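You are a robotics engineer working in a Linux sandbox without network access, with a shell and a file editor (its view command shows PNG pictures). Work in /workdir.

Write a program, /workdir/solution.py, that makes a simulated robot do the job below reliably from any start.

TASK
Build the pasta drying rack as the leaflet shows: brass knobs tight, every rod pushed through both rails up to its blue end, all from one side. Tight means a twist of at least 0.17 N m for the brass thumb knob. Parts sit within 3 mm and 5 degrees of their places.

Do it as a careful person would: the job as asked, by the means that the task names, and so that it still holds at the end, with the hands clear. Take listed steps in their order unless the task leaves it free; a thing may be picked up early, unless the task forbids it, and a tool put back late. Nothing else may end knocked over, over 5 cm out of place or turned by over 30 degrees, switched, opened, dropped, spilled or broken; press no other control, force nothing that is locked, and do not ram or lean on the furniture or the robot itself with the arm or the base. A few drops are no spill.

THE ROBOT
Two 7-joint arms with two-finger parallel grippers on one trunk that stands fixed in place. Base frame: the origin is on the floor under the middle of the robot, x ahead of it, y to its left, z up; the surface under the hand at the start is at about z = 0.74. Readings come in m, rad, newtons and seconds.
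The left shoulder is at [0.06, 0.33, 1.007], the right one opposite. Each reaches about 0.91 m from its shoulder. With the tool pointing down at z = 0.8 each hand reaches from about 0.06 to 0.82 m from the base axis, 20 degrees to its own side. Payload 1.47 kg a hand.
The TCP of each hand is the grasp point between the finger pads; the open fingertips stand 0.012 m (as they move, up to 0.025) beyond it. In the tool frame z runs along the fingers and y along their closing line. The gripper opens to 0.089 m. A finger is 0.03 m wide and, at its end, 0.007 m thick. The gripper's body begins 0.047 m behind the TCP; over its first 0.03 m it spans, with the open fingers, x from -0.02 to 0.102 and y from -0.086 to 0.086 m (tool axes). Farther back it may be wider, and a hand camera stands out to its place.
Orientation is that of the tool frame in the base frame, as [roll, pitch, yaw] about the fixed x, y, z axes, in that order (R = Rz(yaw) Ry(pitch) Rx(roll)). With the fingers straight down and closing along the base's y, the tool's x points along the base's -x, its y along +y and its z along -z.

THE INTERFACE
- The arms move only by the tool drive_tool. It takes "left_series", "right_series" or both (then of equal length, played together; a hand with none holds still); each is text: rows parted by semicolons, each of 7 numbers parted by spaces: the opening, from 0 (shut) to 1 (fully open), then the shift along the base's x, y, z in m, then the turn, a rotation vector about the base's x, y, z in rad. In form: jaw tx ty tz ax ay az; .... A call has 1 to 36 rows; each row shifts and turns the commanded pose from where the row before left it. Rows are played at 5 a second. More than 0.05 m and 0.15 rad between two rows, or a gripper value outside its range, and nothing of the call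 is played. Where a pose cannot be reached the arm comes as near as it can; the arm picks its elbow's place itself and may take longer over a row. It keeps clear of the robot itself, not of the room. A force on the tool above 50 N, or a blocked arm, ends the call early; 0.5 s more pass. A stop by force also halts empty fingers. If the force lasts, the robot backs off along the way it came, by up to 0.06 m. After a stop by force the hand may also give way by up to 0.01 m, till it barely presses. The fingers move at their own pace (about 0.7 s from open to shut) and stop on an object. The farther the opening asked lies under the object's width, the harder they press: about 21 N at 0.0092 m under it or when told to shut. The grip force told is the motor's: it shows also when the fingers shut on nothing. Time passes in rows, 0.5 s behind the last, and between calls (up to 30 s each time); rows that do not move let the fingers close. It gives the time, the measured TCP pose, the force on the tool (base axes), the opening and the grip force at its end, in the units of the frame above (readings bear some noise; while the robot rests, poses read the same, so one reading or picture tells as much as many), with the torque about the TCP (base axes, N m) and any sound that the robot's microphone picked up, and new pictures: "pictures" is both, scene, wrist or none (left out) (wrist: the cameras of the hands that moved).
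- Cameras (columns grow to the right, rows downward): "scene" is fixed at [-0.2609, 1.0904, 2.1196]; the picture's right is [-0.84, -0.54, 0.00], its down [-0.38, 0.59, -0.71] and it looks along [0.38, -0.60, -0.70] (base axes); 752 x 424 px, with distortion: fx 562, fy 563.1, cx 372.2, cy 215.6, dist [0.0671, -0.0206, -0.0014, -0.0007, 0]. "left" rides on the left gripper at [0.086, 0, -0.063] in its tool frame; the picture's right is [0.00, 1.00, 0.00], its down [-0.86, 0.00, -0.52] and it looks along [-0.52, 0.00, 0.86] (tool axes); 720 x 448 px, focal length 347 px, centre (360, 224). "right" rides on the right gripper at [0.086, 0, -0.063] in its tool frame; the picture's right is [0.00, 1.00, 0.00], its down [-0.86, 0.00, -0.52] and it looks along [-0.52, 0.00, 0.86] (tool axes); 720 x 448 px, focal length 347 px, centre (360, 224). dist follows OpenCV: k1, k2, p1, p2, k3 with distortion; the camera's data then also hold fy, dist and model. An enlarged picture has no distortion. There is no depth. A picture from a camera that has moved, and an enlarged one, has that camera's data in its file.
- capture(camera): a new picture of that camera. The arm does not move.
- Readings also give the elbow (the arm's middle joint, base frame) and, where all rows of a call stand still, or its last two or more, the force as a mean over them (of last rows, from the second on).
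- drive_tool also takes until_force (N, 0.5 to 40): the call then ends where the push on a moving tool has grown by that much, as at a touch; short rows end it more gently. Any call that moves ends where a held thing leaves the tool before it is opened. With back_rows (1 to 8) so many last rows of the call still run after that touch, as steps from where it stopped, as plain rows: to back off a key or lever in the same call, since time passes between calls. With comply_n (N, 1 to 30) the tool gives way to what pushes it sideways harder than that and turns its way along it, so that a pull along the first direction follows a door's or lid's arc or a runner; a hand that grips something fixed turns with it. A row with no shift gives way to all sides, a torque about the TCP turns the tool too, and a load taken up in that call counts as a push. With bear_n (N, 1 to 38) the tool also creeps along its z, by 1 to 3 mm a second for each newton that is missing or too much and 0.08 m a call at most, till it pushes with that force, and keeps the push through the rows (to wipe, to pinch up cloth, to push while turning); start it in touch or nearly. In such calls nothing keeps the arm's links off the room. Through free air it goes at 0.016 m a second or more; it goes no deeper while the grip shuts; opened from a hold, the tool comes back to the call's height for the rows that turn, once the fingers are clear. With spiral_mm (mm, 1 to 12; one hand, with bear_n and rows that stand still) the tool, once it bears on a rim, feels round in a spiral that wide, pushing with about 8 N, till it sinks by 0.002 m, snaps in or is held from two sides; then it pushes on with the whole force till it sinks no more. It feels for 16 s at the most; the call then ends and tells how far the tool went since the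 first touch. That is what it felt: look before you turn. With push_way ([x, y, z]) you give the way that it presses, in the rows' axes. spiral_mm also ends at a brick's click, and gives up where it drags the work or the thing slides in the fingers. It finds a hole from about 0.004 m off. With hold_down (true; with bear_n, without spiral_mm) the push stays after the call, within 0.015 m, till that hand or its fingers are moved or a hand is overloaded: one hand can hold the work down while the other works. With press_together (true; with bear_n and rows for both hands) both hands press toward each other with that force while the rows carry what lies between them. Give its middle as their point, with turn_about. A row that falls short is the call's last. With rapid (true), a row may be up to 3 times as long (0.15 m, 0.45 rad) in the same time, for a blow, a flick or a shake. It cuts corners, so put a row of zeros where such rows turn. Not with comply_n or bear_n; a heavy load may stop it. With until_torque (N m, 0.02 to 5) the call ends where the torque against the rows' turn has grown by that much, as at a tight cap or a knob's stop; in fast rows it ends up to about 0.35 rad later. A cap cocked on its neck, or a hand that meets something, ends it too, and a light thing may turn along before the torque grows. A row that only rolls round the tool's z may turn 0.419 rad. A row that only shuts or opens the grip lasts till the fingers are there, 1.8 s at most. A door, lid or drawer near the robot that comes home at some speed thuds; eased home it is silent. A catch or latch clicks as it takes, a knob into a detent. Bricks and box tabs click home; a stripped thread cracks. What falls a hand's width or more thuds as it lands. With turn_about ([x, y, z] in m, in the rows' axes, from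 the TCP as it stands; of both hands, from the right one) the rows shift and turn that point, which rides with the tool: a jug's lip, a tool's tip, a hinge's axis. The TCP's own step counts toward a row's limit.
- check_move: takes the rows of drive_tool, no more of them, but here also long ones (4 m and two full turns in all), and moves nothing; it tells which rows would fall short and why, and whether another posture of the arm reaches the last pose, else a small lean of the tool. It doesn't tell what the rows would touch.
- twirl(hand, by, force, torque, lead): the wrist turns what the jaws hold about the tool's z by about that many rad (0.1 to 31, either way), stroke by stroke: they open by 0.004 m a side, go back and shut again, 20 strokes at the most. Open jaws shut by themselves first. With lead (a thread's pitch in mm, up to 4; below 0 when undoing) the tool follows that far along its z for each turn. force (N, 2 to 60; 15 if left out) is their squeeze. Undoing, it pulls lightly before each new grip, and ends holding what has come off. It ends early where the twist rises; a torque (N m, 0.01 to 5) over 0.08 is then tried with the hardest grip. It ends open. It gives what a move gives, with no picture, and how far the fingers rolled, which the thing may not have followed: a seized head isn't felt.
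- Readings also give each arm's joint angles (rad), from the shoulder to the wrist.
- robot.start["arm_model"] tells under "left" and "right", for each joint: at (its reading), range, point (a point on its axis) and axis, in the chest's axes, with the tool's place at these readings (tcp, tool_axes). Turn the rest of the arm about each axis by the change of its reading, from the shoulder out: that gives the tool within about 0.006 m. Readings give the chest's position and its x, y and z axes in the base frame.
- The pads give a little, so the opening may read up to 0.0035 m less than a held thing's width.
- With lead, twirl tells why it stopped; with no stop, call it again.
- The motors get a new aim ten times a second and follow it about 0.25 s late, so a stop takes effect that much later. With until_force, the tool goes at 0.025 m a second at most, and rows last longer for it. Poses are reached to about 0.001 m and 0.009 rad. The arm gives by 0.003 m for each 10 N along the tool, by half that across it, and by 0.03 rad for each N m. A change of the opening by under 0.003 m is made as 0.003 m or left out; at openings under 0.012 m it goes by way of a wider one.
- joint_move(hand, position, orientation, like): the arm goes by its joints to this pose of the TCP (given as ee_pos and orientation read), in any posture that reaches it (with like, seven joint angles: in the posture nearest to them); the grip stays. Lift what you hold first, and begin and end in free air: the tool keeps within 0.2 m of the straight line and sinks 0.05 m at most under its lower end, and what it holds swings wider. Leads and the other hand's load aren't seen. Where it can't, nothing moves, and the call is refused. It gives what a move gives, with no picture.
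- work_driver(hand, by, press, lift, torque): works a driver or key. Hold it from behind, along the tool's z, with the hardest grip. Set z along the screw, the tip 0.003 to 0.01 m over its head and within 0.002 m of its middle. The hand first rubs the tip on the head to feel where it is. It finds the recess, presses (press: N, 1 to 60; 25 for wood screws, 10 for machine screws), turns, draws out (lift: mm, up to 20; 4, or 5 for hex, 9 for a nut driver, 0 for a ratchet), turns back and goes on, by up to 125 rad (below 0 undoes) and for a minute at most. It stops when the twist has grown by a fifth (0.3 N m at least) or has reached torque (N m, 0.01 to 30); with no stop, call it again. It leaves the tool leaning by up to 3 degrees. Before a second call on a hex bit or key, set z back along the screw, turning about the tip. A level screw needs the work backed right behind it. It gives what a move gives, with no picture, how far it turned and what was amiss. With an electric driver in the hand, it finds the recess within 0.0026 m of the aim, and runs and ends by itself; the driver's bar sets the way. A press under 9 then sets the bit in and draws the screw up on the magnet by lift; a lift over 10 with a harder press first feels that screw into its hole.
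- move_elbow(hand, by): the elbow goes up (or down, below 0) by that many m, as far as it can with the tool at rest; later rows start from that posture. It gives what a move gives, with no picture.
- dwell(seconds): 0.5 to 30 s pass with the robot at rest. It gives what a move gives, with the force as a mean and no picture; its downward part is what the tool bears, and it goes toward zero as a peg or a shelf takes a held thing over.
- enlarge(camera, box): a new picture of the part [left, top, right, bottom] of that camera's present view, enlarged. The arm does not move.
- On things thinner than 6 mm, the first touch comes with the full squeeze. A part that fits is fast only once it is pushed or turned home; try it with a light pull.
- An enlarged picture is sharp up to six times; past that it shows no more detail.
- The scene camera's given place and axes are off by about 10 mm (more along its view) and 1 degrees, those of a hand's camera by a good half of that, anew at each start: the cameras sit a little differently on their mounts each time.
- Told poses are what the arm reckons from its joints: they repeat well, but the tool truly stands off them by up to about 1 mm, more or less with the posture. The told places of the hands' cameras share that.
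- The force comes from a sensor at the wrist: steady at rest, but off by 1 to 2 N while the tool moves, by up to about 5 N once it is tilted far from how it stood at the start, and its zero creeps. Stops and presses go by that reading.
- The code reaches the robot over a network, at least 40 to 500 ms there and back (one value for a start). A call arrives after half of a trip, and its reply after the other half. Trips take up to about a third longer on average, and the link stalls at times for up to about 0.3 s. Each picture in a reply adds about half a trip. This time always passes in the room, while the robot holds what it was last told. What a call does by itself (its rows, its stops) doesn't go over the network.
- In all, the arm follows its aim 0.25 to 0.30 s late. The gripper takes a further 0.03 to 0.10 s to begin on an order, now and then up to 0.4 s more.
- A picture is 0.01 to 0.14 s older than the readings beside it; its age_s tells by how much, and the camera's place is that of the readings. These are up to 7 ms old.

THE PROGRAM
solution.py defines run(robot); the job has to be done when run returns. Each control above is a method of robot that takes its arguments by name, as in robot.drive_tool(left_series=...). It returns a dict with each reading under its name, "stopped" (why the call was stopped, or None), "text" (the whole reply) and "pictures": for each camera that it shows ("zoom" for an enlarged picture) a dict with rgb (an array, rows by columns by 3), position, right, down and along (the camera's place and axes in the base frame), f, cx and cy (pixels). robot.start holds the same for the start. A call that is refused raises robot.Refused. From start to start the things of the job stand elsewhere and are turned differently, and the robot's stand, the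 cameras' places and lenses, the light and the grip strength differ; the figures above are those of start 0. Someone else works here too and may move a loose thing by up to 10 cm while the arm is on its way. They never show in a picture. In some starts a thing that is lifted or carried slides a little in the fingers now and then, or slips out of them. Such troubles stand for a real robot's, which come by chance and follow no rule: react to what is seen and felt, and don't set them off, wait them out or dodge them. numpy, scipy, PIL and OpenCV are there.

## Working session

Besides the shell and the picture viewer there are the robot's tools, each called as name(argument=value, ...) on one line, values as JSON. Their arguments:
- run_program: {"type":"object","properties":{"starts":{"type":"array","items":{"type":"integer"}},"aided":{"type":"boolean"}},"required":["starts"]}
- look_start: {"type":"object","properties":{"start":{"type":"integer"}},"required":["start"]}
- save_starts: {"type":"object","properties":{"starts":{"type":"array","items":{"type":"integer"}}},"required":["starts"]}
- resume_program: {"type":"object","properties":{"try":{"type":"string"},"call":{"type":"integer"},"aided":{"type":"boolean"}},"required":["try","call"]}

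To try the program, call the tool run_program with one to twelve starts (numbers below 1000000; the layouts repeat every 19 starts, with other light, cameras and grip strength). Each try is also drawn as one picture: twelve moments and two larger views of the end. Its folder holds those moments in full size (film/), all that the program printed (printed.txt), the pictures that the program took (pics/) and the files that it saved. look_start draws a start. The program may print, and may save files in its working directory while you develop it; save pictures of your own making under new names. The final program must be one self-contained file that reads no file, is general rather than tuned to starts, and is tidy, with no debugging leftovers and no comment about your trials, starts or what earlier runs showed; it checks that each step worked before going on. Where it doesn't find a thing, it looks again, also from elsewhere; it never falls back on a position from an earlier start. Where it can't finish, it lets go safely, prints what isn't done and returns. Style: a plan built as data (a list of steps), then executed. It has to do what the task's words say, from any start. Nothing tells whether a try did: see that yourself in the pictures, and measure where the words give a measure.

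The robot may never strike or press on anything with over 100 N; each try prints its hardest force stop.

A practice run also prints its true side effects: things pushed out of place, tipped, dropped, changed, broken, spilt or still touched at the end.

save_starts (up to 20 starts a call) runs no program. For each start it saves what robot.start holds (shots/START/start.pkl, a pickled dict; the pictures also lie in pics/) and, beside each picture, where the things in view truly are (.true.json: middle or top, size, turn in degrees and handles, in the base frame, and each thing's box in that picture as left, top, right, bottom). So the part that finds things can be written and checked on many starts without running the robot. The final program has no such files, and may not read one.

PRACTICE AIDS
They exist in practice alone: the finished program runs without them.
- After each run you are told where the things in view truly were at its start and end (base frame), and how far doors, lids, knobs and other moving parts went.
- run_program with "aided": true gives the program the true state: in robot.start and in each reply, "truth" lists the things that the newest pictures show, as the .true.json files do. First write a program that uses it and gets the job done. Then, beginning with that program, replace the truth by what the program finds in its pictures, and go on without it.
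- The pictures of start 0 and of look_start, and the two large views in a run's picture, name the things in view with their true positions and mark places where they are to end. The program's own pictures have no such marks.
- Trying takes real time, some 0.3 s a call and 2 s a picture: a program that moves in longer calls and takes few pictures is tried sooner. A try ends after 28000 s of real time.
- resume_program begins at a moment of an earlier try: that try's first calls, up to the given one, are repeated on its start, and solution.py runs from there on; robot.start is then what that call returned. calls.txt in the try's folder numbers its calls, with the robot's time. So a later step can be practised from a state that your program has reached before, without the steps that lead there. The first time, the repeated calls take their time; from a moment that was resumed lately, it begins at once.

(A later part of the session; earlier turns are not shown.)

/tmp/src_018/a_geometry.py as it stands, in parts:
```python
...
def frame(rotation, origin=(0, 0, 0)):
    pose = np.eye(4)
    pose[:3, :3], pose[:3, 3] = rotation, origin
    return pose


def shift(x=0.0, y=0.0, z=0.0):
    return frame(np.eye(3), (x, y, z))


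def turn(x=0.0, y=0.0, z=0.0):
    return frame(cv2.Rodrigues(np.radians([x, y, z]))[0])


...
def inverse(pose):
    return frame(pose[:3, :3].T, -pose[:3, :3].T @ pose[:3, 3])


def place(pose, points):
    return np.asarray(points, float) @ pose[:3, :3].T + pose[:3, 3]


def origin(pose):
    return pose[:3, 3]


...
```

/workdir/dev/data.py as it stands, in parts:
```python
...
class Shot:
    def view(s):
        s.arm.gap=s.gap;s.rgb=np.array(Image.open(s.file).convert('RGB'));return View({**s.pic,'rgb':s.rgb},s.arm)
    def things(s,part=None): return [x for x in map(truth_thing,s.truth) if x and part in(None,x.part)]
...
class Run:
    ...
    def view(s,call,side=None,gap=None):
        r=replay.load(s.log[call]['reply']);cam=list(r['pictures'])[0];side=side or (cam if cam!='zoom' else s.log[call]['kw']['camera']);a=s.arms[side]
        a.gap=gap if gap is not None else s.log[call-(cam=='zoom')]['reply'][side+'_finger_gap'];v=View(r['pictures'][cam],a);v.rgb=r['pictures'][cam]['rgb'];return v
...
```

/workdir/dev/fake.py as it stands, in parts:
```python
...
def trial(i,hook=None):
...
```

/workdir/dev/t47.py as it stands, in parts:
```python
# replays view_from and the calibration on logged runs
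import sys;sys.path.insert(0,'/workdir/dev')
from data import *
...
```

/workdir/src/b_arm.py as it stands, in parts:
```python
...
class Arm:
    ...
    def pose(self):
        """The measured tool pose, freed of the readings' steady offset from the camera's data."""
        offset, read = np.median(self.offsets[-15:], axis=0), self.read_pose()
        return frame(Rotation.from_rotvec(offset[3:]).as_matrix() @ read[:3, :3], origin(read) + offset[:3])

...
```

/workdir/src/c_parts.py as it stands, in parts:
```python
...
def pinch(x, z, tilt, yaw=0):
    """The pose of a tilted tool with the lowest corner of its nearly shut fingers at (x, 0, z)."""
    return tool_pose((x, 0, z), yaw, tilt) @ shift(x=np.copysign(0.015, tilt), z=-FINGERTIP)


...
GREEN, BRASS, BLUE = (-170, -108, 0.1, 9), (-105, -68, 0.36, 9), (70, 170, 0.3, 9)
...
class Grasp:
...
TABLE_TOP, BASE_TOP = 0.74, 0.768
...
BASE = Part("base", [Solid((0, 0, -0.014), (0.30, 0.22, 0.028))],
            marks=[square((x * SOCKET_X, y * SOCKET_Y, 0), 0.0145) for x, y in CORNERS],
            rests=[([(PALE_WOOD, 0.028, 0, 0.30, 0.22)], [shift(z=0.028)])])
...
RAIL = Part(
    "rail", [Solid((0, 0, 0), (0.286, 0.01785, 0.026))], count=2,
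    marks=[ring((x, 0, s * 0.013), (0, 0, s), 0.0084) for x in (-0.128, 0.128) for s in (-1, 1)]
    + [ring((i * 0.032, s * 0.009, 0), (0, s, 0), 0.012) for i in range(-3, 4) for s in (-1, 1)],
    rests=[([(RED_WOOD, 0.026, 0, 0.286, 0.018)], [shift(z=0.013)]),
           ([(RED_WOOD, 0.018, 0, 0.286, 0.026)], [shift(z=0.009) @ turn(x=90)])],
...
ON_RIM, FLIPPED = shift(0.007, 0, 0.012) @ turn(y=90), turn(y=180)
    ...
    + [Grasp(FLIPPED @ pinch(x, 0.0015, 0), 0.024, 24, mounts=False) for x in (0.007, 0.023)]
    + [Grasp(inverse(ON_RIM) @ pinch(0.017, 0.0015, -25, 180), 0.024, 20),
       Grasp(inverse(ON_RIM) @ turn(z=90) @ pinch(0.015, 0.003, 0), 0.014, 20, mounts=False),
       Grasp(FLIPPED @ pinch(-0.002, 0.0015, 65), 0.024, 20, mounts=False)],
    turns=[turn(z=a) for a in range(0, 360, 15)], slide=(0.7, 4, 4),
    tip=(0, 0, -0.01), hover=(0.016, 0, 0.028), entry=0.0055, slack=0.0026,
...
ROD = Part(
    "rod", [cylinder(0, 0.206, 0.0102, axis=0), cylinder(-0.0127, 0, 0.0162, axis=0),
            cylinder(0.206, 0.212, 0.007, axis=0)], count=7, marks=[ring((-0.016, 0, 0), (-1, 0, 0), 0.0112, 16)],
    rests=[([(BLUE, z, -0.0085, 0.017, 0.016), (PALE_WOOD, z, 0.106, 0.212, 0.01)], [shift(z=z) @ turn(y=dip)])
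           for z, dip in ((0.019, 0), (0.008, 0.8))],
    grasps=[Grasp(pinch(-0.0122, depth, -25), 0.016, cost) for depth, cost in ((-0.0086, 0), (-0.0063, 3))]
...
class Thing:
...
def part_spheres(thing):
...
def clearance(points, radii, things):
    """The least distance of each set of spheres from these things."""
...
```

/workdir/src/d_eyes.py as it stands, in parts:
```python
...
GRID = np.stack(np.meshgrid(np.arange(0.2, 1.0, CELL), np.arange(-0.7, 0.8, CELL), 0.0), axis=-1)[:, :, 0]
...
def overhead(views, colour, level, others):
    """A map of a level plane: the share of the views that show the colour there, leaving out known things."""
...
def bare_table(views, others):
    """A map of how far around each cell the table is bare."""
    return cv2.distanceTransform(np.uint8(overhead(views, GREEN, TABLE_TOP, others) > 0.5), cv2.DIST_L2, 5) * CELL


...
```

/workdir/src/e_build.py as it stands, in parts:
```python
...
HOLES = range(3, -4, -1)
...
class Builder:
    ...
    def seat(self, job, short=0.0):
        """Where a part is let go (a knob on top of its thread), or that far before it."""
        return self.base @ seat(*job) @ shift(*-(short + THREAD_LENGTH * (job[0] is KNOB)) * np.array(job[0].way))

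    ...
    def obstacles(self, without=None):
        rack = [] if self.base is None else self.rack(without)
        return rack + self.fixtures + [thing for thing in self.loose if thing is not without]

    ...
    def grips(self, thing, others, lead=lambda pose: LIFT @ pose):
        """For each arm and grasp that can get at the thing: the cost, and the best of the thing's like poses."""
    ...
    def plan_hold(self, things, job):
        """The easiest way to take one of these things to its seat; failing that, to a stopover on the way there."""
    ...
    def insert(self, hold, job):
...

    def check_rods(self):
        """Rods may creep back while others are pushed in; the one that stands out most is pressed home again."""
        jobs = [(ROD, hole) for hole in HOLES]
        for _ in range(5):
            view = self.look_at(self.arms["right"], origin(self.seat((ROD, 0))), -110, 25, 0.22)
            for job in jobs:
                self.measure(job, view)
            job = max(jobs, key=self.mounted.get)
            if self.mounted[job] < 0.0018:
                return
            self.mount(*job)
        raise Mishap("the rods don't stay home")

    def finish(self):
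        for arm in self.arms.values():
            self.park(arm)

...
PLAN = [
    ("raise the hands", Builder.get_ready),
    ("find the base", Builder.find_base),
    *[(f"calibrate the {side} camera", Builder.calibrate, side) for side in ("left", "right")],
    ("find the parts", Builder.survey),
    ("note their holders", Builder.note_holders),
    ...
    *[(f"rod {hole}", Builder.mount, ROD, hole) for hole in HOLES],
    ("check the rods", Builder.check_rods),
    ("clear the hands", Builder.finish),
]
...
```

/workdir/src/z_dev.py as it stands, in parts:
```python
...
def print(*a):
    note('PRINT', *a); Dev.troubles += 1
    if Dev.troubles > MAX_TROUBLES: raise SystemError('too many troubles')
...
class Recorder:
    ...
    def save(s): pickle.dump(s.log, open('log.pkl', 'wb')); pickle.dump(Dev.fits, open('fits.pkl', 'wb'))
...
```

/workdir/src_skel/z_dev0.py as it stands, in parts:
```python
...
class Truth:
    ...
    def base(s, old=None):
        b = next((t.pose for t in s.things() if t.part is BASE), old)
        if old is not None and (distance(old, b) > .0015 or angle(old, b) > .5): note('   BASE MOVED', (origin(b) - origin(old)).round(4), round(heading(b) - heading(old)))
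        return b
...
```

View /tmp/m.png

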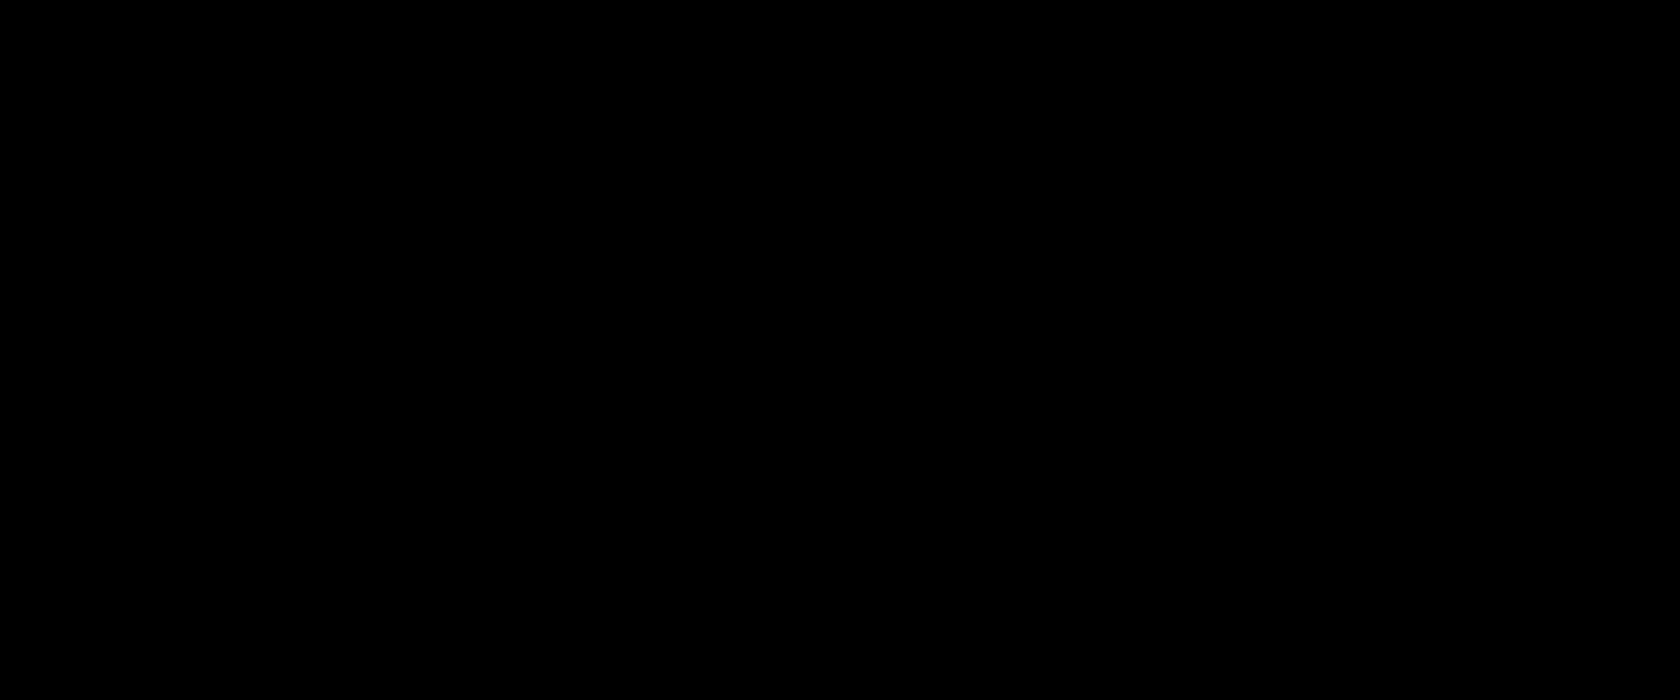

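```bash
cd /workdir && ls runs/020_start87/pics | grep png | tr '\n' ' ' | tail -c 900; echo; cat dev/data.py | head -60
```

```text
left.png 382_zoom.png 384_left.png 385_zoom.png 392_right.png 394_right.png 396_right.png 399_left.png 401_left.png 403_left.png 405_left.png 407_left.png 412_right.png 414_right.png 417_left.png 418_zoom.png 420_left.png 421_zoom.png 423_left.png 424_zoom.png 430_right.png 432_right.png 434_right.png 438_left.png 440_left.png 442_left.png 444_left.png 446_left.png 451_right.png 453_right.png 456_left.png 457_zoom.png 459_left.png 460_zoom.png 462_left.png 463_zoom.png 469_right.png 471_right.png 473_right.png 476_left.png 478_left.png 480_left.png 482_left.png 484_left.png 488_right.png 491_right.png 495_left.png 496_zoom.png 498_left.png 499_zoom.png 501_left.png 502_zoom.png 507_right.png 510_right.png 512_right.png 515_left.png 517_left.png 519_left.png 521_left.png 523_left.png 527_right.png 529_right.png 532_left.png 533_zoom.png 535_left.png 536_zoom.png 539_left.png 540_zoom.png 
import sys,os,pickle,json,glob,types,numpy as np,cv2
from PIL import Image
ROOT='/workdir'
def load_src(files='a_geometry b_arm b_shapes c_parts d_eyes'):
    m=types.ModuleType('sol');sys.modules['sol']=m
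    for f in files.split(): exec(compile(open(f'{ROOT}/src/{f}.py').read(),f'{ROOT}/src/{f}.py','exec'),m.__dict__)
    return m
sol=load_src(os.environ.get('SRC','a_geometry b_arm b_shapes c_parts d_eyes'));globals().update({k:v for k,v in sol.__dict__.items() if not k.startswith('__')})
np.set_printoptions(precision=4,suppress=True,linewidth=200)
S13=[1,3,4,6,8,9,11,12,13,14,15,18]
class FArm:
    def __init__(s,side): s.side=side;s.mount=CAMERA_MOUNT;s.correction=np.eye(4);s.gap=.0889;s.table_chroma=None
    def reading(s,n): return s.gap
def truth_thing(t):
    n=t['name'];P=shift(*t['centre'])
    if 'base' in n: return Thing(BASE,P@shift(z=.014)@turn(z=(t['yaw']+180)%180-90))
    if 'leg' in n and t['tilt']<5: return Thing(LEG,P@shift(z=.053)@turn(z=t['yaw']))
    if 'rail' in n and t['tilt']<5: return Thing(RAIL,P@turn(z=t['yaw']+90))
    if 'knob' in n and t['tilt']<5: return Thing(KNOB,P@shift(z=.007))
    if 'rod' in n: return Thing(ROD,P@turn(z=(t['yaw']+90)%180)@shift(x=-.0975))
class Shot:
    def view(s):
        s.arm.gap=s.gap;s.rgb=np.array(Image.open(s.file).convert('RGB'));return View({**s.pic,'rgb':s.rgb},s.arm)
    def things(s,part=None): return [x for x in map(truth_thing,s.truth) if x and part in(None,x.part)]
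def shots(run):
    d=f'{ROOT}/runs/{run}';log=pickle.load(open(d+'/log.pkl','rb'));arms={h:FArm(h) for h in('left','right')}
    files=sorted(f for f in glob.glob(d+'/pics/*.png') if 'scene' not in f);out=[]
    for i,l in enumerate(log):
        r=l['reply']
        for cam in sorted(c for c in r.get('pictures') or {} if c!='scene'):
            s=Shot();s.file=files[len(out)];assert cam in s.file,(cam,s.file);s.pic=r['pictures'][cam];s.i=i
            if cam=='zoom':
                p=[o for o in out if not o.zoom][-1];s.side,s.gap,s.tag,s.truth,s.load,s.reply=p.side,p.gap,p.tag,p.truth,p.load,p.reply
            else: s.side,s.gap,s.tag,s.truth,s.load,s.reply=cam,r[cam+'_finger_gap'],l.get('tag') or l['name'],r.get('truth') or [],l.get('load'),r
            s.zoom=cam=='zoom';s.arm=arms[s.side];out.append(s)
    if os.path.exists(d+'/mounts.pkl'):
        for h,m in pickle.load(open(d+'/mounts.pkl','rb')).items(): arms[h].mount=m
    return out,arms
def draw(view,things,others=(),scale=2,box=None,dot=2,rgb=None):
    im=cv2.resize(np.clip(view.image if rgb is None else rgb,0,255).astype('u1'),None,fx=scale,fy=scale,interpolation=cv2.INTER_CUBIC)
    for t in things:
        e=view.edges_of(t,[o for o in [*things,*others] if o is not t])
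        for u in view.project(e[:,:3]):
            cv2.circle(im,tuple(int(v) for v in((u+.5)*scale-.5)*16),dot*16,(255,0,255),-1,cv2.LINE_AA,4)
    if box is not None:
        px=view.project(box);c=((px.min(0)+px.max(0))/2*scale).astype(int);h=max(int(np.ptp(px,axis=0).max()*scale*.6),30)
        im=cv2.getRectSubPix(im,(2*h,2*h),(float(np.clip(c[0],0,im.shape[1]-1)),float(np.clip(c[1],0,im.shape[0]-1))))
    return im
def sheet(ims,cols=3,w=600,h=None,labels=None,out='/tmp/m.png'):
    h=h or int(w*ims[0].shape[0]/ims[0].shape[1]);W=np.zeros((h*((len(ims)+cols-1)//cols),w*cols,3),'u1')
    for k,im in enumerate(ims):
        s=min(w/im.shape[1],h/im.shape[0]);im=cv2.resize(im,(int(im.shape[1]*s),int(im.shape[0]*s)),interpolation=cv2.INTER_AREA if s<1 else cv2.INTER_CUBIC)
        if im.ndim==2: im=np.dstack([im]*3)
        if labels: cv2.putText(im,str(labels[k]),(3,14),0,.5,(255,255,0),1,cv2.LINE_AA)
        W[h*(k//cols):h*(k//cols)+im.shape[0],w*(k%cols):w*(k%cols)+im.shape[1]]=im
    Image.fromarray(W).save(out)
def six(P): return np.r_[origin(P)*1000,np.degrees(rotation_vector(P))]
from itertools import product
cube=np.array(list(product((-1,1),repeat=3)))
def delta(A,B): return np.r_[(origin(B)-origin(A))*1000,np.degrees(rotation_vector(B@inverse(A)))]
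```

```bash
cd /workdir && python3 - <<'E'
from PIL import Image
fs=['495_left','496_zoom','498_left','499_zoom','501_left','502_zoom']
W=Image.new('RGB',(520*3,660))
for i,f in enumerate(fs):
    m=Image.open(f'runs/020_start87/pics/{f}.png').convert('RGB');m.thumbnail((520,330));W.paste(m,(i//2*520,i%2*330))
W.save('/tmp/m.png')
E
```

```text
(no output)
```

View /tmp/m.png

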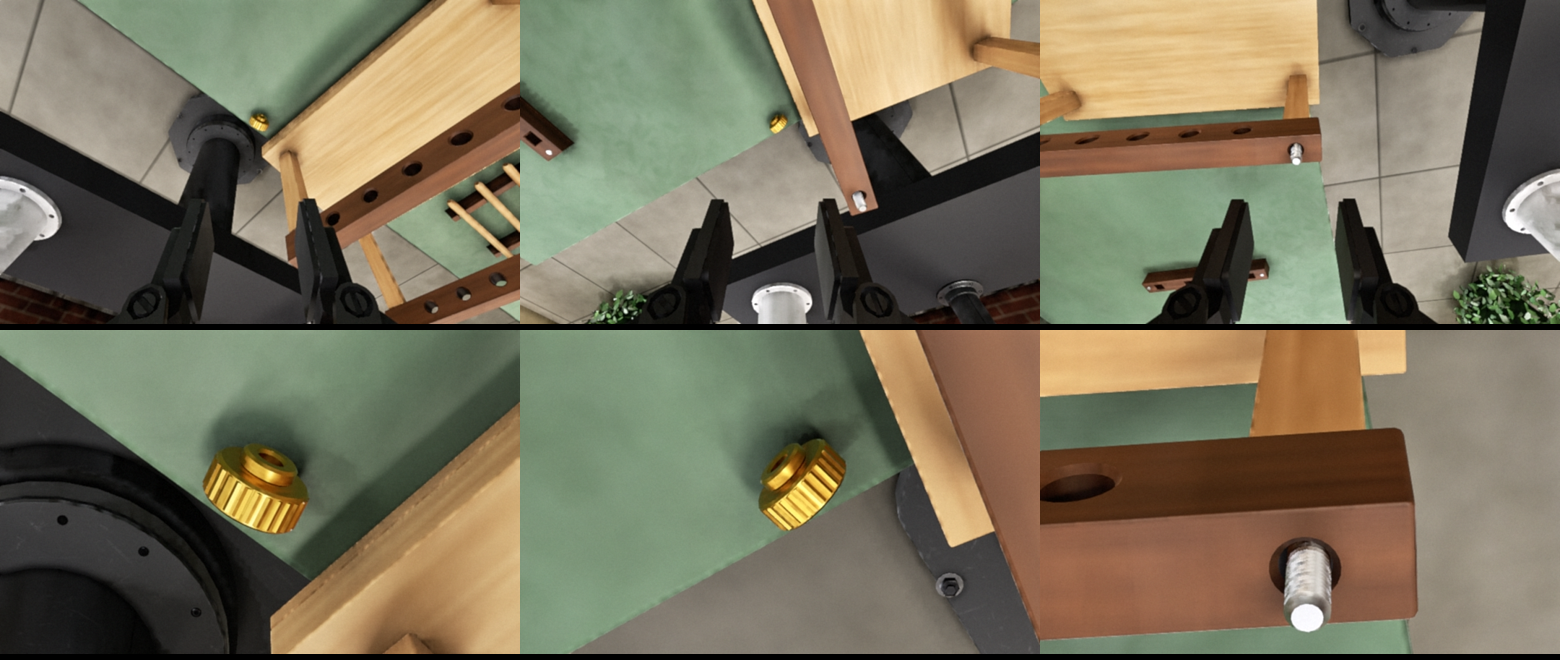

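```bash
cd /workdir && cat dev/fake.py | head -90
```

```text
# kinematic stand-in for the robot with stubbed vision: checks row limits, reach and the program's logic
import sys,os,pickle,json,types,re,numpy as np
from scipy.spatial.transform import Rotation as Rot
root='/workdir';src=open(root+'/solution.py').read();os.makedirs(f'/tmp/fake{os.getpid()}',exist_ok=True);os.chdir(f'/tmp/fake{os.getpid()}')
def trial(i,hook=None):
    m=types.ModuleType('sol');sys.modules['sol']=m;exec(compile(src,root+'/solution.py','exec'),m.__dict__);G=m.__dict__
    d=pickle.load(open(f'{root}/shots/{i}/start.pkl','rb'));th={}
    for c in('scene','left','right'):
        for t in json.load(open(f'{root}/shots/{i}/pics/000_{c}.true.json'))['things']: th[t['name'],tuple(t['centre'])]=t
    th=list(th.values());kn=[t for t in th if 'knob' in t['name']]
    for t in kn[:4-len(kn)]: th.append({**t,'centre':[t['centre'][0]-.02,t['centre'][1]+.04,.747]})
    shift,turn,Thing=m.shift,m.turn,m.Thing
    def tt(t):
        n=t['name'];P=shift(*t['centre'])
        if 'base' in n: return Thing(m.BASE,P@shift(z=.014)@turn(z=(t['yaw']+180)%180-90))
        if 'leg' in n: return Thing(m.LEG,P@shift(z=.053)@turn(z=t['yaw']))
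        if 'rail' in n: return Thing(m.RAIL,P@turn(z=t['yaw']+90))
        if 'knob' in n: return Thing(m.KNOB,P@shift(z=.007))
        if 'rod' in n: return Thing(m.ROD,P@turn(z=(t['yaw']+90)%180)@shift(x=-.0975))
    T=[x for x in map(tt,th) if x]
    if hook: hook(m,T)
    m._fit=lambda *a:(np.eye(4),.9);m._cal=lambda *a:.9;m._find=lambda part,v,o,c,*a:[t for t in T if t.part is part][:c]
    m.spots=lambda *a:[(.8,next(t.pose for t in T if t.part is m.BASE))]
    m.bare_table=lambda v,o:np.float32(np.minimum(m.clearance(m.GRID[:,:,None]+(0,0,.745),0,o),np.minimum(m.GRID[...,0]-.33,.85-m.GRID[...,0])).clip(0));m.Dev.x=float(os.environ.get('X',0))
    class F:
        Refused=KeyError
        def __init__(s):
            s.P={h:G['frame'](Rot.from_euler('xyz',d[h+'_orientation']).as_matrix(),d[h+'_ee_pos']) for h in('left','right')};s.gap={'left':.0889,'right':.0889};s.t=0;s.shut=0;s.start=s.rep(['left','right']);s.B=None
        def rep(s,pics=()):
            r={'time':round(s.t,1),'text':'time','stopped':None,'chest position':[0,0,1.007],'truth':[],'pictures':{}}
            for h,P in s.P.items():
                r[h+'_ee_pos']=P[:3,3].copy();r[h+'_orientation']=Rot.from_matrix(P[:3,:3]).as_euler('xyz');r[h+'_finger_gap']=s.gap[h];r[h+'_joint angles']=np.zeros(7);r[h+'_contact_force']=np.zeros(3)
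                C=P@G['CAMERA_MOUNT']
                if h in pics: r['pictures'][h]=dict(rgb=np.zeros((448,720,3)),f=347,cx=360,cy=224,position=C[:3,3],right=C[:3,0],down=C[:3,1],along=C[:3,2])
            return r
        def drive_tool(s,pictures,**kw):
            h='left' if 'left_series' in kw else 'right';rows=[np.array(r.split(),float) for r in kw[h+'_series'].split(';')];assert len(rows)<=36
            a=m.Dev.builder.arms[h];cut=0
            if 'until_force' in kw and len(rows)>5: cut=(0 if a.load.part is m.ROD else 2) if a.load else (3 if 'tighten' in m.Dev.step else 5)
            stop=cut>0
            for r in rows[:-cut] if stop else rows:
                w=np.linalg.norm(r[4:]);assert np.linalg.norm(r[1:4])<=.05 and (w<=.15 or w<=.419 and not r[1:4].any()),r
                s.P[h]=G['frame'](Rot.from_rotvec(r[4:]).as_matrix()@s.P[h][:3,:3],s.P[h][:3,3]+r[1:4]);s.t+=.2
                b=m.Dev.builder;a=b.arms[h]
                if a.stretch(s.P[h])>.645: m.note('STRETCH',a.stretch(s.P[h]),s.P[h][:3,3])
                if abs(a.roll(s.P[h]))>150 and s.t>8: m.note('ROLL',a.roll(s.P[h]))
                if s.P[h][2,3]>1.16: m.note('HIGH',s.P[h][:3,3])
                if r[0]==0 and not s.shut: s.gap[h]=s.gap[h]-.010
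                elif r[0]>0: s.gap[h]=r[0]*.0889
                s.shut=r[0]==0
            s.t+=.6;r=s.rep([h] if pictures!='none' else [])
            if stop: r['stopped']='touch'
            return r
        def joint_move(s,hand,position,orientation,like): s.P[hand]=G['frame'](Rot.from_euler('xyz',orientation).as_matrix(),position);s.t+=3;return s.rep()
        def twirl(s,**kw): s.t+=30;r=s.rep();r['stopped']='torque';return r
        def check_move(s,**kw): return {'text':''}
        def enlarge(s,camera,box): r=s.rep([camera]);r['pictures']={'zoom':r['pictures'][camera]};return r
    G['run'](F());m.Dev.out.close()
    return open('out.txt').read()
if __name__=='__main__':
  for i in map(int,sys.argv[2:]):
    o=trial(i).split('\n')
    print('#####',i);print('\n'.join(l[:200] for l in o if re.search(sys.argv[1],l)))
```

```bash
cd /workdir && cat > dev/t48.py <<'E'
# coverage of the first pick for strays near the rack: does any grasp get at them, and is there a chain to the seat?
import sys,os,time,numpy as np,collections
sys.path.insert(0,'/workdir/dev');import fake
kinds=sys.argv[1].split(',');N=int(sys.argv[2]);res=collections.defaultdict(list)
class Done(Exception): pass
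for i in map(int,sys.argv[3:]):
    def hook(m,T):
        rng=np.random.default_rng(i);m.TIME_LIMIT=1e9;m.MAX_TROUBLES=1e9
        def x(b):
            loose=list(b.loose)
            for kind in kinds*N:
                part={'leg':m.LEG,'rail':m.RAIL,'uprail':m.RAIL,'rod':m.ROD}.get(kind.replace('base',''),m.KNOB)
                order=[m.LEG,m.RAIL,m.KNOB,m.ROD];k=order.index(part)
                b.loose=[t for t in loose if order.index(t.part)>k]
                slots={m.LEG:m.CORNERS,m.RAIL:[-1,1],m.KNOB:m.CORNERS,m.ROD:list(m.HOLES)}
                n=rng.integers(len(slots[part]));slot=slots[part][n]
                b.mounted={(p,s):0. for p in order[:k] for s in slots[p]};b.mounted.update({(part,s):0. for s in slots[part][:n]})
                rest={'leg':m.LYING,'rail':m.RAIL.rests[1][1][0],'uprail':m.RAIL.rests[0][1][0],'rim':m.ON_RIM,'flip':m.FLIPPED,'up':m.shift(z=.014),'rod':m.ROD.rests[1][1][0]@m.shift(x=-.1)}[kind.replace('base','')]
                while 1:
                    q=(rng.uniform(-.15,.25),rng.uniform(-.2,.2),0);p=m.place(b.base,q)
                    if 'base' not in kind: p[2]=m.TABLE_TOP
                    elif abs(q[0])>.14 or abs(q[1])>.1: continue
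                    t=m.Thing(part,m.shift(*p)@m.turn(z=rng.uniform(0,360))@rest,stray=True);S=m.part_spheres(t)
                    d=m.clearance(S[:,:3],S[:,3],b.obstacles()[int('base' in kind):])
                    if (0<d<.05 or 'base' in kind and d>0) and S[:,0].min()>.38 and ('base' in kind or (q[1]>0)!=(part is m.ROD)): break
                b.loose.append(t);b.bare=m.bare_table([],b.obstacles());b.tried=[]
                g=b.grips(t,b.obstacles(t));r='nopick'
                if g:
                    try: b.plan_hold([t],(part,slot));r='ok'
                    except m.Mishap: r='nochain'
                res[kind].append(r)
                if r!='ok' and os.environ.get('V'): print(i,kind,r,np.round(q,3),'gap',round(float(d),3),t.pose[:2,2 if part in(m.KNOB,m.LEG) else 0].round(1),flush=True)
        m.PLAN=m.PLAN[:7]+[('x',x)]
    o=fake.trial(i,hook)
    if 'Traceback' in o: print(o[-1500:])
for k,v in res.items(): print(k,dict(collections.Counter(v)))
E
(time V=1 python3 dev/t48.py up,rim,flip,upbase,rimbase,flipbase 6 1 3 5 11 > /tmp/a.txt) 2>&1 | grep real & (V=1 python3 dev/t48.py leg,legbase,rail,uprail,rod 5 1 3 5 11 > /tmp/b.txt); wait; cat /tmp/a.txt /tmp/b.txt
```

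```text
Still running in the background as job /tmp/bash_jobs.1000/7872e936cc3d (pid 10019).
```

```bash
cat /tmp/a.txt /tmp/b.txt
```

```text
1 rim nopick [0.107 0.141 0.   ] gap 0.019 [-0.8 -0.6]
1 rimbase nopick [0.019 0.036 0.   ] gap 0.1 [1.  0.2]
1 rim nopick [0.166 0.104 0.   ] gap 0.007 [-0.8 -0.6]
1 flip nopick [0.092 0.122 0.   ] gap 0.007 [-0. -0.]
1 upbase nopick [ 0.091 -0.085  0.   ] gap 0.016 [0. 0.]
1 rimbase nopick [0.062 0.045 0.   ] gap 0.057 [1.  0.2]
1 rim nopick [0.033 0.135 0.   ] gap 0.014 [0.9 0.3]
1 rimbase nopick [ 0.056 -0.079  0.   ] gap 0.051 [0.5 0.9]
1 rim nopick [-0.03   0.126  0.   ] gap 0.004 [-1.   0.2]
1 flip nopick [0.167 0.07  0.   ] gap 0.01 [-0.  0.]
1 rim nopick [0.075 0.162 0.   ] gap 0.042 [ 0.6 -0.8]
3 rod nopick [-0.058 -0.125  0.   ] gap 0.01 [ 1. -0.]
3 rail nopick [0.212 0.08  0.   ] gap 0.041 [-0.3  1. ]
3 rod nopick [ 0.202 -0.011  0.   ] gap 0.01 [-0.4 -0.9]
3 legbase nopick [ 0.109 -0.046  0.   ] gap 0.012 [ 0.9 -0.3]
3 rod nopick [ 0.23  -0.183  0.   ] gap 0.008 [ 0.6 -0.8]
3 rail nopick [0.198 0.142 0.   ] gap 0.026 [-1.   0.1]
3 rod nopick [ 0.219 -0.046  0.   ] gap 0.004 [-0.7 -0.7]
5 rail nopick [0.232 0.071 0.   ] gap 0.036 [0.3 0.9]
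5 rail nopick [0.147 0.159 0.   ] gap 0.039 [-1.   0.2]
11 rail nopick [0.176 0.082 0.   ] gap 0.003 [ 0.3 -0.9]
11 rod nopick [ 0.225 -0.005  0.   ] gap 0.007 [-0.5  0.9]
11 rod nopick [ 0.223 -0.056  0.   ] gap 0.014 [-0.7 -0.7]
11 rod nopick [ 0.228 -0.037  0.   ] gap 0.001 [-0.6  0.8]
11 leg nopick [0.224 0.133 0.   ] gap 0.013 [-0.7 -0.7]
11 rail nopick [0.229 0.015 0.   ] gap 0.002 [0.6 0.8]
11 rod nopick [ 0.213 -0.179  0.   ] gap 0.001 [1.  0.2]
11 leg nopick [0.178 0.084 0.   ] gap 0.001 [-0.3  1. ]
11 rail nopick [0.217 0.027 0.   ] gap 0.014 [ 0.2 -1. ]
leg {'ok': 18, 'nopick': 2}
legbase {'ok': 19, 'nopick': 1}
rail {'ok': 13, 'nopick': 7}
uprail {'ok': 20}
rod {'ok': 12, 'nopick': 8}
```

```bash
kill -- -$(cat /tmp/bash_jobs.1000/7872e936cc3d/pid) 2>/dev/null; cd /workdir && python3 - <<'E'
import re
s=open('dev/t48.py').read()
s=s.replace("                if g:\n","                if g and not os.environ.get('CHAIN'): r='ok'\n                elif g:\n")
s=s.replace("res[kind].append(r)","res[kind].append(r);used.update({(kind,part.grasps.index(k[1])) for k in g} if len({k[1] for k in g})==1 else [])")
s=s.replace("class Done","used=collections.Counter()\nclass Done")
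s=s.replace("        def x(b):\n","        exec(os.environ.get('PRE',''),m.__dict__)\n        def x(b):\n")
s=s.replace("b.bare=m.bare_table([],b.obstacles());","b.bare=m.bare_table([],b.obstacles()) if os.environ.get('CHAIN') else None;")
s+="print(sorted(used.items()))\n"
open('dev/t48.py','w').write(s)
E
(time timeout 500 python3 dev/t48.py up,rim,flip,upbase,rimbase,flipbase 8 1 3 5 11 > /tmp/a.txt) 2>&1 | grep real &
PRE='KNOB.grasps += [Grasp(inverse(ON_RIM) @ turn(z=-90) @ pinch(0.015, 0.003, 0), 0.014, 20, mounts=False)] + [Grasp(inverse(ON_RIM) @ pinch(x, 0.0015, t, y), 0.024, 20, mounts=False) for x,t,y in ((0.017,0,0),(0.013,0,180),(0.005,30,0),(-0.005,30,180),(-0.01,-30,0),(0.003,50,0),(-0.003,50,180))]' timeout 500 python3 dev/t48.py up,rim,flip,upbase,rimbase,flipbase 8 1 3 5 11 > /tmp/b.txt; wait; cat /tmp/a.txt /tmp/b.txt
```

```text
real	1m42.795s
up {'ok': 30, 'nopick': 2}
rim {'nopick': 22, 'ok': 10}
flip {'ok': 28, 'nopick': 4}
upbase {'ok': 24, 'nopick': 8}
rimbase {'nopick': 23, 'ok': 9}
flipbase {'ok': 31, 'nopick': 1}
[(('flipbase', 10), 2), (('flipbase', 11), 1), (('flipbase', 19), 5), (('rim', 17), 5), (('rim', 18), 1), (('rimbase', 17), 2), (('rimbase', 18), 5), (('rimbase', 19), 1), (('up', 7), 1), (('upbase', 0), 3), (('upbase', 1), 1), (('upbase', 6), 1)]
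up {'ok': 30, 'nopick': 2}
rim {'ok': 21, 'nopick': 11}
flip {'ok': 28, 'nopick': 4}
upbase {'ok': 28, 'nopick': 4}
rimbase {'nopick': 19, 'ok': 13}
flipbase {'ok': 31, 'nopick': 1}
[(('flipbase', 10), 2), (('flipbase', 11), 1), (('flipbase', 19), 5), (('rim', 17), 1), (('rim', 25), 1), (('rim', 26), 1), (('rim', 27), 2), (('rimbase', 18), 1), (('rimbase', 20), 1), (('rimbase', 21), 1), (('rimbase', 25), 1), (('rimbase', 26), 1), (('up', 7), 1), (('upbase', 0), 1), (('upbase', 1), 1), (('upbase', 22), 4)]
```

```bash
cd /workdir && cp -r src /tmp/src_020 && python3 - <<'E'
s=open('src/c_parts.py').read()
old=s[s.index("    + [Grasp(inverse(ON_RIM) @ pinch(0.017"):s.index("    turns=[turn(z=a) for a in range(0, 360, 15)]")]
new='''    + [Grasp(inverse(ON_RIM) @ turn(z=yaw) @ pinch(0.015, 0.003, 0), 0.014, 20, mounts=False) for yaw in (-90, 90)]
    + [Grasp(inverse(ON_RIM) @ shift(x=0.0017) @ turn(z=yaw) @ pinch(x, 0.0015, tilt), 0.024, 22, mounts=False)
       for x, tilt in ((0.002, -50), (-0.005, -25), (0.015, 0), (0.005, 25), (-0.002, 50)) for yaw in (0, 180)]
    + [Grasp(inverse(ON_RIM) @ pinch(0.017, 0.0015, -25, 180), 0.024, 20),
       Grasp(FLIPPED @ pinch(-0.002, 0.0015, 65), 0.024, 20, mounts=False)],
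'''
open('src/c_parts.py','w').write(s.replace(old,new))
E
./build.sh; (V=1 timeout 560 python3 dev/t48.py rim,rimbase 12 1 3 > /tmp/a.txt) & V=1 timeout 560 python3 dev/t48.py rim,rimbase 12 5 11 > /tmp/b.txt; wait; cat /tmp/a.txt /tmp/b.txt
```

```text
1621 ../solution.py
1 rimbase nopick [0.019 0.036 0.   ] gap 0.1 [1.  0.2]
1 rim nopick [0.085 0.136 0.   ] gap 0.018 [-0.1 -1. ]
1 rim nopick [0.16  0.116 0.   ] gap 0.001 [ 0.1 -1. ]
1 rim nopick [0.172 0.052 0.   ] gap 0.011 [-0.7  0.8]
1 rimbase nopick [ 0.029 -0.051  0.   ] gap 0.086 [-1.   0.1]
1 rim nopick [0.167 0.042 0.   ] gap 0.007 [ 0.6 -0.8]
1 rimbase nopick [ 0.041 -0.046  0.   ] gap 0.074 [-0.8 -0.7]
1 rim nopick [-0.03   0.126  0.   ] gap 0.004 [-1.   0.2]
1 rimbase nopick [-0.041 -0.085  0.   ] gap 0.052 [ 0.9 -0.3]
1 rim nopick [0.17  0.057 0.   ] gap 0.012 [-0.9 -0.4]
1 rimbase nopick [0.072 0.029 0.   ] gap 0.06 [0.7 0.7]
3 rim nopick [0.182 0.063 0.   ] gap 0.02 [-0.4 -0.9]
3 rim nopick [0.165 0.116 0.   ] gap 0.01 [0.9 0.3]
3 rimbase nopick [-0.01  -0.061  0.   ] gap 0.064 [-1.   0.1]
3 rimbase nopick [ 0.118 -0.038  0.   ] gap 0.031 [-0.1  1. ]
3 rim nopick [0.036 0.123 0.   ] gap 0.004 [ 0.3 -0.9]
3 rimbase nopick [0.094 0.024 0.   ] gap 0.051 [0.4 0.9]
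3 rim nopick [0.182 0.099 0.   ] gap 0.024 [0.9 0.4]
3 rimbase nopick [-0.032 -0.07   0.   ] gap 0.061 [0.7 0.7]
rim {'ok': 14, 'nopick': 10}
rimbase {'ok': 15, 'nopick': 9}
[(('rim', 18), 1), (('rim', 29), 1), (('rimbase', 18), 2), (('rimbase', 19), 1), (('rimbase', 20), 1), (('rimbase', 29), 1), (('rimbase', 30), 1)]
5 rimbase nopick [-0.056 -0.026  0.   ] gap 0.072 [ 1.  -0.2]
5 rimbase nopick [ 0.051 -0.025  0.   ] gap 0.074 [0.3 1. ]
5 rimbase nopick [-0.003 -0.033  0.   ] gap 0.11 [-0.4 -0.9]
5 rim nopick [0.154 0.129 0.   ] gap 0.007 [-1.   0.1]
5 rimbase nopick [ 0.017 -0.051  0.   ] gap 0.097 [-0.6  0.8]
5 rimbase nopick [-0.105 -0.036  0.   ] gap 0.032 [ 0.3 -0.9]
5 rim nopick [-0.052  0.13   0.   ] gap 0.008 [1. 0.]
5 rimbase nopick [-0.059 -0.094  0.   ] gap 0.05 [-0.9 -0.5]
5 rim nopick [0.173 0.067 0.   ] gap 0.017 [-1.   0.1]
5 rim nopick [0.114 0.128 0.   ] gap 0.006 [ 1.  -0.2]
5 rimbase nopick [0.019 0.02  0.   ] gap 0.103 [ 0.2 -1. ]
11 rimbase nopick [-0.033  0.091  0.   ] gap 0.08 [-1.  0.]
11 rimbase nopick [0.068 0.065 0.   ] gap 0.042 [-0.4 -0.9]
11 rim nopick [0.208 0.104 0.   ] gap 0.05 [1.  0.2]
11 rimbase nopick [-0.052 -0.057  0.   ] gap 0.062 [0.9 0.4]
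11 rim nopick [-0.13   0.121  0.   ] gap 0.004 [-0.2 -1. ]
11 rim nopick [0.17  0.114 0.   ] gap 0.01 [-0.7 -0.8]
11 rimbase nopick [-0.03   0.058  0.   ] gap 0.08 [-0.5  0.8]
11 rim nopick [0.197 0.106 0.   ] gap 0.039 [-0.9  0.4]
11 rimbase nopick [0.012 0.095 0.   ] gap 0.101 [ 1.  -0.2]
11 rimbase nopick [0.088 0.069 0.   ] gap 0.024 [-0.7  0.7]
11 rim nopick [-0.142  0.124  0.   ] gap 0.006 [0.7 0.7]
11 rimbase nopick [-0.028  0.034  0.   ] gap 0.091 [-0.4  0.9]
11 rimbase nopick [-0.042  0.072  0.   ] gap 0.069 [ 0.7 -0.7]
rim {'ok': 15, 'nopick': 9}
rimbase {'nopick': 15, 'ok': 9}
[(('rim', 17), 1), (('rim', 18), 1)]
```

```bash
cd /workdir && cat > dev/t49.py <<'E'
# rod pushes: believed tip offset at the far rail (seat frame), true offset of the far rail, outcome
import glob,re,pickle,sys,numpy as np
sys.path.insert(0,'/workdir/dev')
from data import *
rows=[]
for d in sorted(glob.glob('/workdir/runs/020_*')+glob.glob('/workdir/runs/018_*')):
    try: F=pickle.load(open(d+'/fits.pkl','rb'));L=[l for l in pickle.load(open(d+'/log.pkl','rb')) if 'refused' not in l]
    except Exception: continue
    out=re.findall(r'push rod (\w+) \[(.*?)\]',open(d+'/out.txt').read());k=0;last=None;n=0
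    for f in F:
        if f['who']=='sight_load' and f['things'][0][0]=='rod':
            c=f['call'];nxt=L[c+1:c+4]
            if not(len(nxt)>1 and 'until_force' in nxt[1].get('kw',{})): continue
            if k>=len(out): break
            res,v=out[k];k+=1;v=np.array(v.split(),float);n=n+1 if f['step']==last else 0;last=f['step']
            r0=L[c]['reply'] if 'right_ee_pos' in L[c]['reply'] else L[c-1]['reply']
            P=lambda r:frame(Rotation.from_euler('xyz',r['right_orientation']).as_matrix(),r['right_ee_pos'])
            load=inverse(P(r0))@f['motion']@f['things'][0][1]
            T=L[c-1]['reply']['truth'];base=[p for nme,p in f['others'] if nme=='base'][0]
            slot=int(f['step'].split()[-1]);S=base@seat(ROD,slot)
            E=inverse(S)@P(nxt[1]['reply'])@load
            tip=place(E,(.21,0,0))*1000;head=origin(E)*1000
            rails=sorted([t for t in T if 'rail' in t['name'].split() and t['centre'][2]>.88],key=lambda t:t['centre'][1])
            dx=[place(inverse(base),t['centre'])[0]*1000 for t in rails]
            rows.append((d[-11:],slot,n,res,v[0],head[1],head[2],tip[1],tip[2],-(dx[1]-dx[0]) if len(dx)==2 else np.nan))
for r in rows:
    if r[2]==0 or '-a' in sys.argv: print('%s %2d try %d %6s %6.1f head %5.1f %5.1f tip %5.1f %5.1f  far-near rail %5.1f'%r)
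for res in('home','MISSED'):
    A=np.array([r[5:] for r in rows if r[3]==res and r[2]==0]);print(res,len(A),np.nanmean(A,0).round(2),np.nanstd(A,0).round(2))
E
python3 dev/t49.py | grep -E 'MISSED|^home'
```

```text
018_start77 -1 try 0 MISSED  -36.6 head   0.2   0.7 tip   1.6   1.5  far-near rail   0.2
018_start78  3 try 0 MISSED  -42.7 head  -4.3   0.3 tip  -1.7  -0.2  far-near rail   0.9
018_start78  2 try 0 MISSED  -35.6 head  -1.0   0.5 tip   0.4   1.5  far-near rail   0.9
020_start78  3 try 0 MISSED  -32.0 head  -3.6  -0.3 tip  -0.6   1.3  far-near rail   0.1
020_start80 -3 try 0 MISSED  -37.7 head  -0.3  -0.2 tip  -0.3   0.8  far-near rail  -1.0
020_start83 -1 try 0 MISSED  -35.9 head   0.1   1.0 tip   0.7   1.7  far-near rail  -0.1
020_start88  3 try 0 MISSED  -31.2 head  -2.5   0.1 tip  -2.2   0.9  far-near rail   1.1
020_start89 -3 try 0 MISSED  -33.7 head   0.3  -0.6 tip  -0.2  -0.8  far-near rail  -1.6
020_start91  2 try 0 MISSED  -37.5 head  -0.6   0.3 tip  -0.4   1.2  far-near rail  -1.0
020_start93 -3 try 0 MISSED  -33.2 head   0.1   0.0 tip  -0.6   0.7  far-near rail   0.2
020_start94  3 try 0 MISSED  -38.2 head  -1.3   0.9 tip   0.1   1.3  far-near rail   0.5
020_start94  2 try 0 MISSED  -36.0 head  -1.6   0.6 tip  -1.0   0.4  far-near rail   0.5
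020_start94  1 try 0 MISSED  -33.8 head  -1.0   0.6 tip  -1.8   0.5  far-near rail   0.4
home 104 [-0.63  0.55 -0.38  1.19 -0.02] [1.   0.69 1.15 0.93 0.73]
MISSED 13 [-1.18  0.3  -0.47  0.83  0.09] [1.41 0.44 1.03 0.69 0.79]
```

```bash
cd /workdir && sed -n 60,100p dev/data.py; grep -h -A0 '   pull' runs/020_*/out.txt runs/018_*/out.txt | awk '{print $2}' | tr '\n' ' '
```

```text
def delta(A,B): return np.r_[(origin(B)-origin(A))*1000,np.degrees(rotation_vector(B@inverse(A)))]
import replay
PARTS={p.name:p for p in(BASE,STAND,CRADLE,LEG,RAIL,KNOB,ROD)}
class Run:
    def __init__(s,name):
        s.name=name;s.d=f'{ROOT}/runs/{name}';s.log=[l for l in replay.pictures(s.d) if 'refused' not in l];s.fits=[types.SimpleNamespace(**f) for f in pickle.load(open(s.d+'/fits.pkl','rb'))];s.arms={h:FArm(h) for h in('left','right')}
        for f in s.fits:
            f.run=s;f.things=[Thing(PARTS[n],p) for n,p in f.things];f.others=[Thing(PARTS[n],p) for n,p in f.others];f.part=f.things[0].part;a=s.arms[f.views[0][1]];a.mount,a.correction=(f.mount,f.correction) if hasattr(f,'correction') else (CAMERA_MOUNT,inverse(CAMERA_MOUNT)@f.mount)
        for h in('left','right'):
            for i,l in enumerate(s.log[1:],1):
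                if h in (l['reply'].get('pictures') or {}): s.view(i).tint;break
    def view(s,call,side=None,gap=None):
        r=replay.load(s.log[call]['reply']);cam=list(r['pictures'])[0];side=side or (cam if cam!='zoom' else s.log[call]['kw']['camera']);a=s.arms[side]
        a.gap=gap if gap is not None else s.log[call-(cam=='zoom')]['reply'][side+'_finger_gap'];v=View(r['pictures'][cam],a);v.rgb=r['pictures'][cam]['rgb'];return v
    def views(s,f): return [s.view(*v) for v in f.views]
    def truth(s,call):
        while s.log[call]['name']=='enlarge' or not s.log[call]['reply'].get('pictures'): call-=1
        return s.log[call]['reply'].get('truth') or []
    def error(s,call,thing):
        c=place(thing.pose,{LEG:(0,0,-.053),KNOB:(0,0,-.007),ROD:(.0975,0,0),RAIL:(0,0,0),BASE:(0,0,-.014)}[thing.part])
        t=min((t for t in s.truth(call) if thing.part.name in t['name']),key=lambda t:np.linalg.norm(t['centre']-c),default=None)
        return None if t is None or np.linalg.norm(t['centre']-c)>.02 else (t['centre']-c)*1000
def moved(f): return [Thing(t.part,f.motion@t.pose) for t in f.things]
def runs(batch): return [Run(os.path.basename(d)) for d in sorted(glob.glob(f'{ROOT}/runs/{batch}_*')) if os.path.exists(d+'/fits.pkl')]
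0.0  0.055  0.005  0.0  0.0  0.085  0.0  0.045  0.005  0.07  0.0  0.1  0.005  0.075  0.015  0.005  0.0  0.0  0.0  0.0  0.0  0.0  0.005  0.055  0.005  0.0  0.0  0.0  0.11  0.0  0.0  0.05  0.01  0.0  0.075  0.01  0.0 
```

```bash
cd /workdir && cat > dev/t50.py <<'E'
import sys,re;sys.path.insert(0,'/workdir/dev')
from data import *
ims=[];lab=[]
for d in sorted(glob.glob('runs/020_*')+glob.glob('runs/018_*')):
    o=open(d+'/out.txt').read();p=float(re.search(r'pull (\S+)',o)[1])
    if p<.04: continue
    r=Run(os.path.basename(d));V=[r.view(i) for i,l in enumerate(r.log) if i and str(l.get('tag')).startswith('survey') and l['reply'].get('pictures') and l['name']!='enlarge']
    g=overhead(V,GREEN,TABLE_TOP,[]);base=[f for f in r.fits if f.part is BASE][-1].things[0].pose
    edge=[GRID[0,np.argmax(g[j]>.5),0] for j in range(len(g)) if (g[j]>.5).any() and abs(GRID[j,0,1]-base[1,3])<.2]
    c=place(base,[(-.15,.11,0),(-.15,-.11,0)])
    print(d,'pull',p,'base',base[:2,3],'edge',np.percentile(edge,[10,50,90]),'corner x',c[:,0])
E
python3 dev/t50.py
```

```text
runs/018_start80 pull 0.055 base [0.559  0.0248] edge [0.35  0.35  0.353] corner x [0.4176 0.4012]
runs/018_start84 pull 0.11 base [ 0.5207 -0.1046] edge [0.398 0.401 0.401] corner x [0.386  0.3578]
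runs/018_start86 pull 0.05 base [ 0.5217 -0.0324] edge [0.35  0.35  0.353] corner x [0.3836 0.3614]
runs/018_start87 pull 0.075 base [ 0.5212 -0.031 ] edge [0.398 0.401 0.401] corner x [0.3863 0.3585]
runs/020_start80 pull 0.055 base [0.5572 0.0223] edge [0.35 0.35 0.35] corner x [0.4153 0.3999]
runs/020_start87 pull 0.085 base [ 0.5226 -0.0294] edge [0.398 0.401 0.401] corner x [0.3871 0.3603]
runs/020_start88 pull 0.045 base [0.5339 0.0117] edge [0.347 0.35  0.35 ] corner x [0.4106 0.364 ]
runs/020_start89 pull 0.07 base [0.5442 0.01  ] edge [0.35 0.35 0.35] corner x [0.4037 0.3858]
runs/020_start90 pull 0.1 base [0.5388 0.0342] edge [0.398 0.398 0.401] corner x [0.3852 0.3926]
runs/020_start91 pull 0.075 base [0.5329 0.0952] edge [0.35 0.35 0.35] corner x [0.4016 0.3677]
```

```bash
cd /workdir && python3 - <<'E'
s=open('src/e_build.py').read()
a=s.index("    def check_rods(self):");b=s.index("    def finish(self):")
s=s[:a]+s[b:]
s=s.replace('''    ("check the rods", Builder.check_rods),
''','''    # Rods creep back while later ones are pushed in, so each is measured and pressed home once more.
    *[(f"check rod {hole}", Builder.mount, ROD, hole) for hole in HOLES],
''')
open('src/e_build.py','w').write(s)
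E
./build.sh final; awk 'length>120{print FILENAME":"FNR": "length": "$0}' src/[a-e]*.py; python3 -m pyflakes solution.py 2>&1 | head; python3 - <<'E'
import re,ast,collections
s=open('/workdir/solution.py').read();t=ast.parse(s)
names=[n.name for n in ast.walk(t) if isinstance(n,(ast.FunctionDef,ast.ClassDef))]+[x.id for n in t.body if isinstance(n,ast.Assign) for tt in n.targets for x in ast.walk(tt) if isinstance(x,ast.Name)]
print([n for n in set(names) if len(re.findall(r'\b'+n+r'\b',s))<2])
E
```

```text
1515 ../solution.py
src/c_parts.py:169: 122:         finger = [(x, y, z, 0.0035) for x in (-0.012, -0.004, 0.004, 0.012) for y, z in ((0.0035, 0.02), (0.0095, 0.009))]
src/c_parts.py:172: 122:         spheres += [(x, s * (opening / 2 + y), z, radius) for x, y, z, radius in finger] + [(0, s * 0.025, -0.074, 0.027)]
src/e_build.py:117: 122:         return [raised(pose, BASE_TOP) for score, pose in spots(BASE.rests[0][0], views, [], TABLE_TOP, 1) if score > 0.4]
src/e_build.py:312: 123:                        for thing, grips in picks for (arm, grasp), (cost, pose) in grips.items() if (arm, grasp) in onward]
src/e_build.py:315: 126:                 self.tried += [hold.tool(), (goal @ hold.twist if hold.stopover is None else hold.stopover) @ hold.grasp.pose]
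src/e_build.py:404: 124:             self.source = shift(*self.bare_spot(part, 0.3 * arm.sign) - Thing(part, self.source).middle()[:2]) @ self.source
src/e_build.py:412: 123:         near = [thing for thing in rack if thing.part in (LEG, RAIL) and clearance(origin(goal)[None], 0, [thing]) < 0.025]
python3.13: No module named pyflakes
['run']
```

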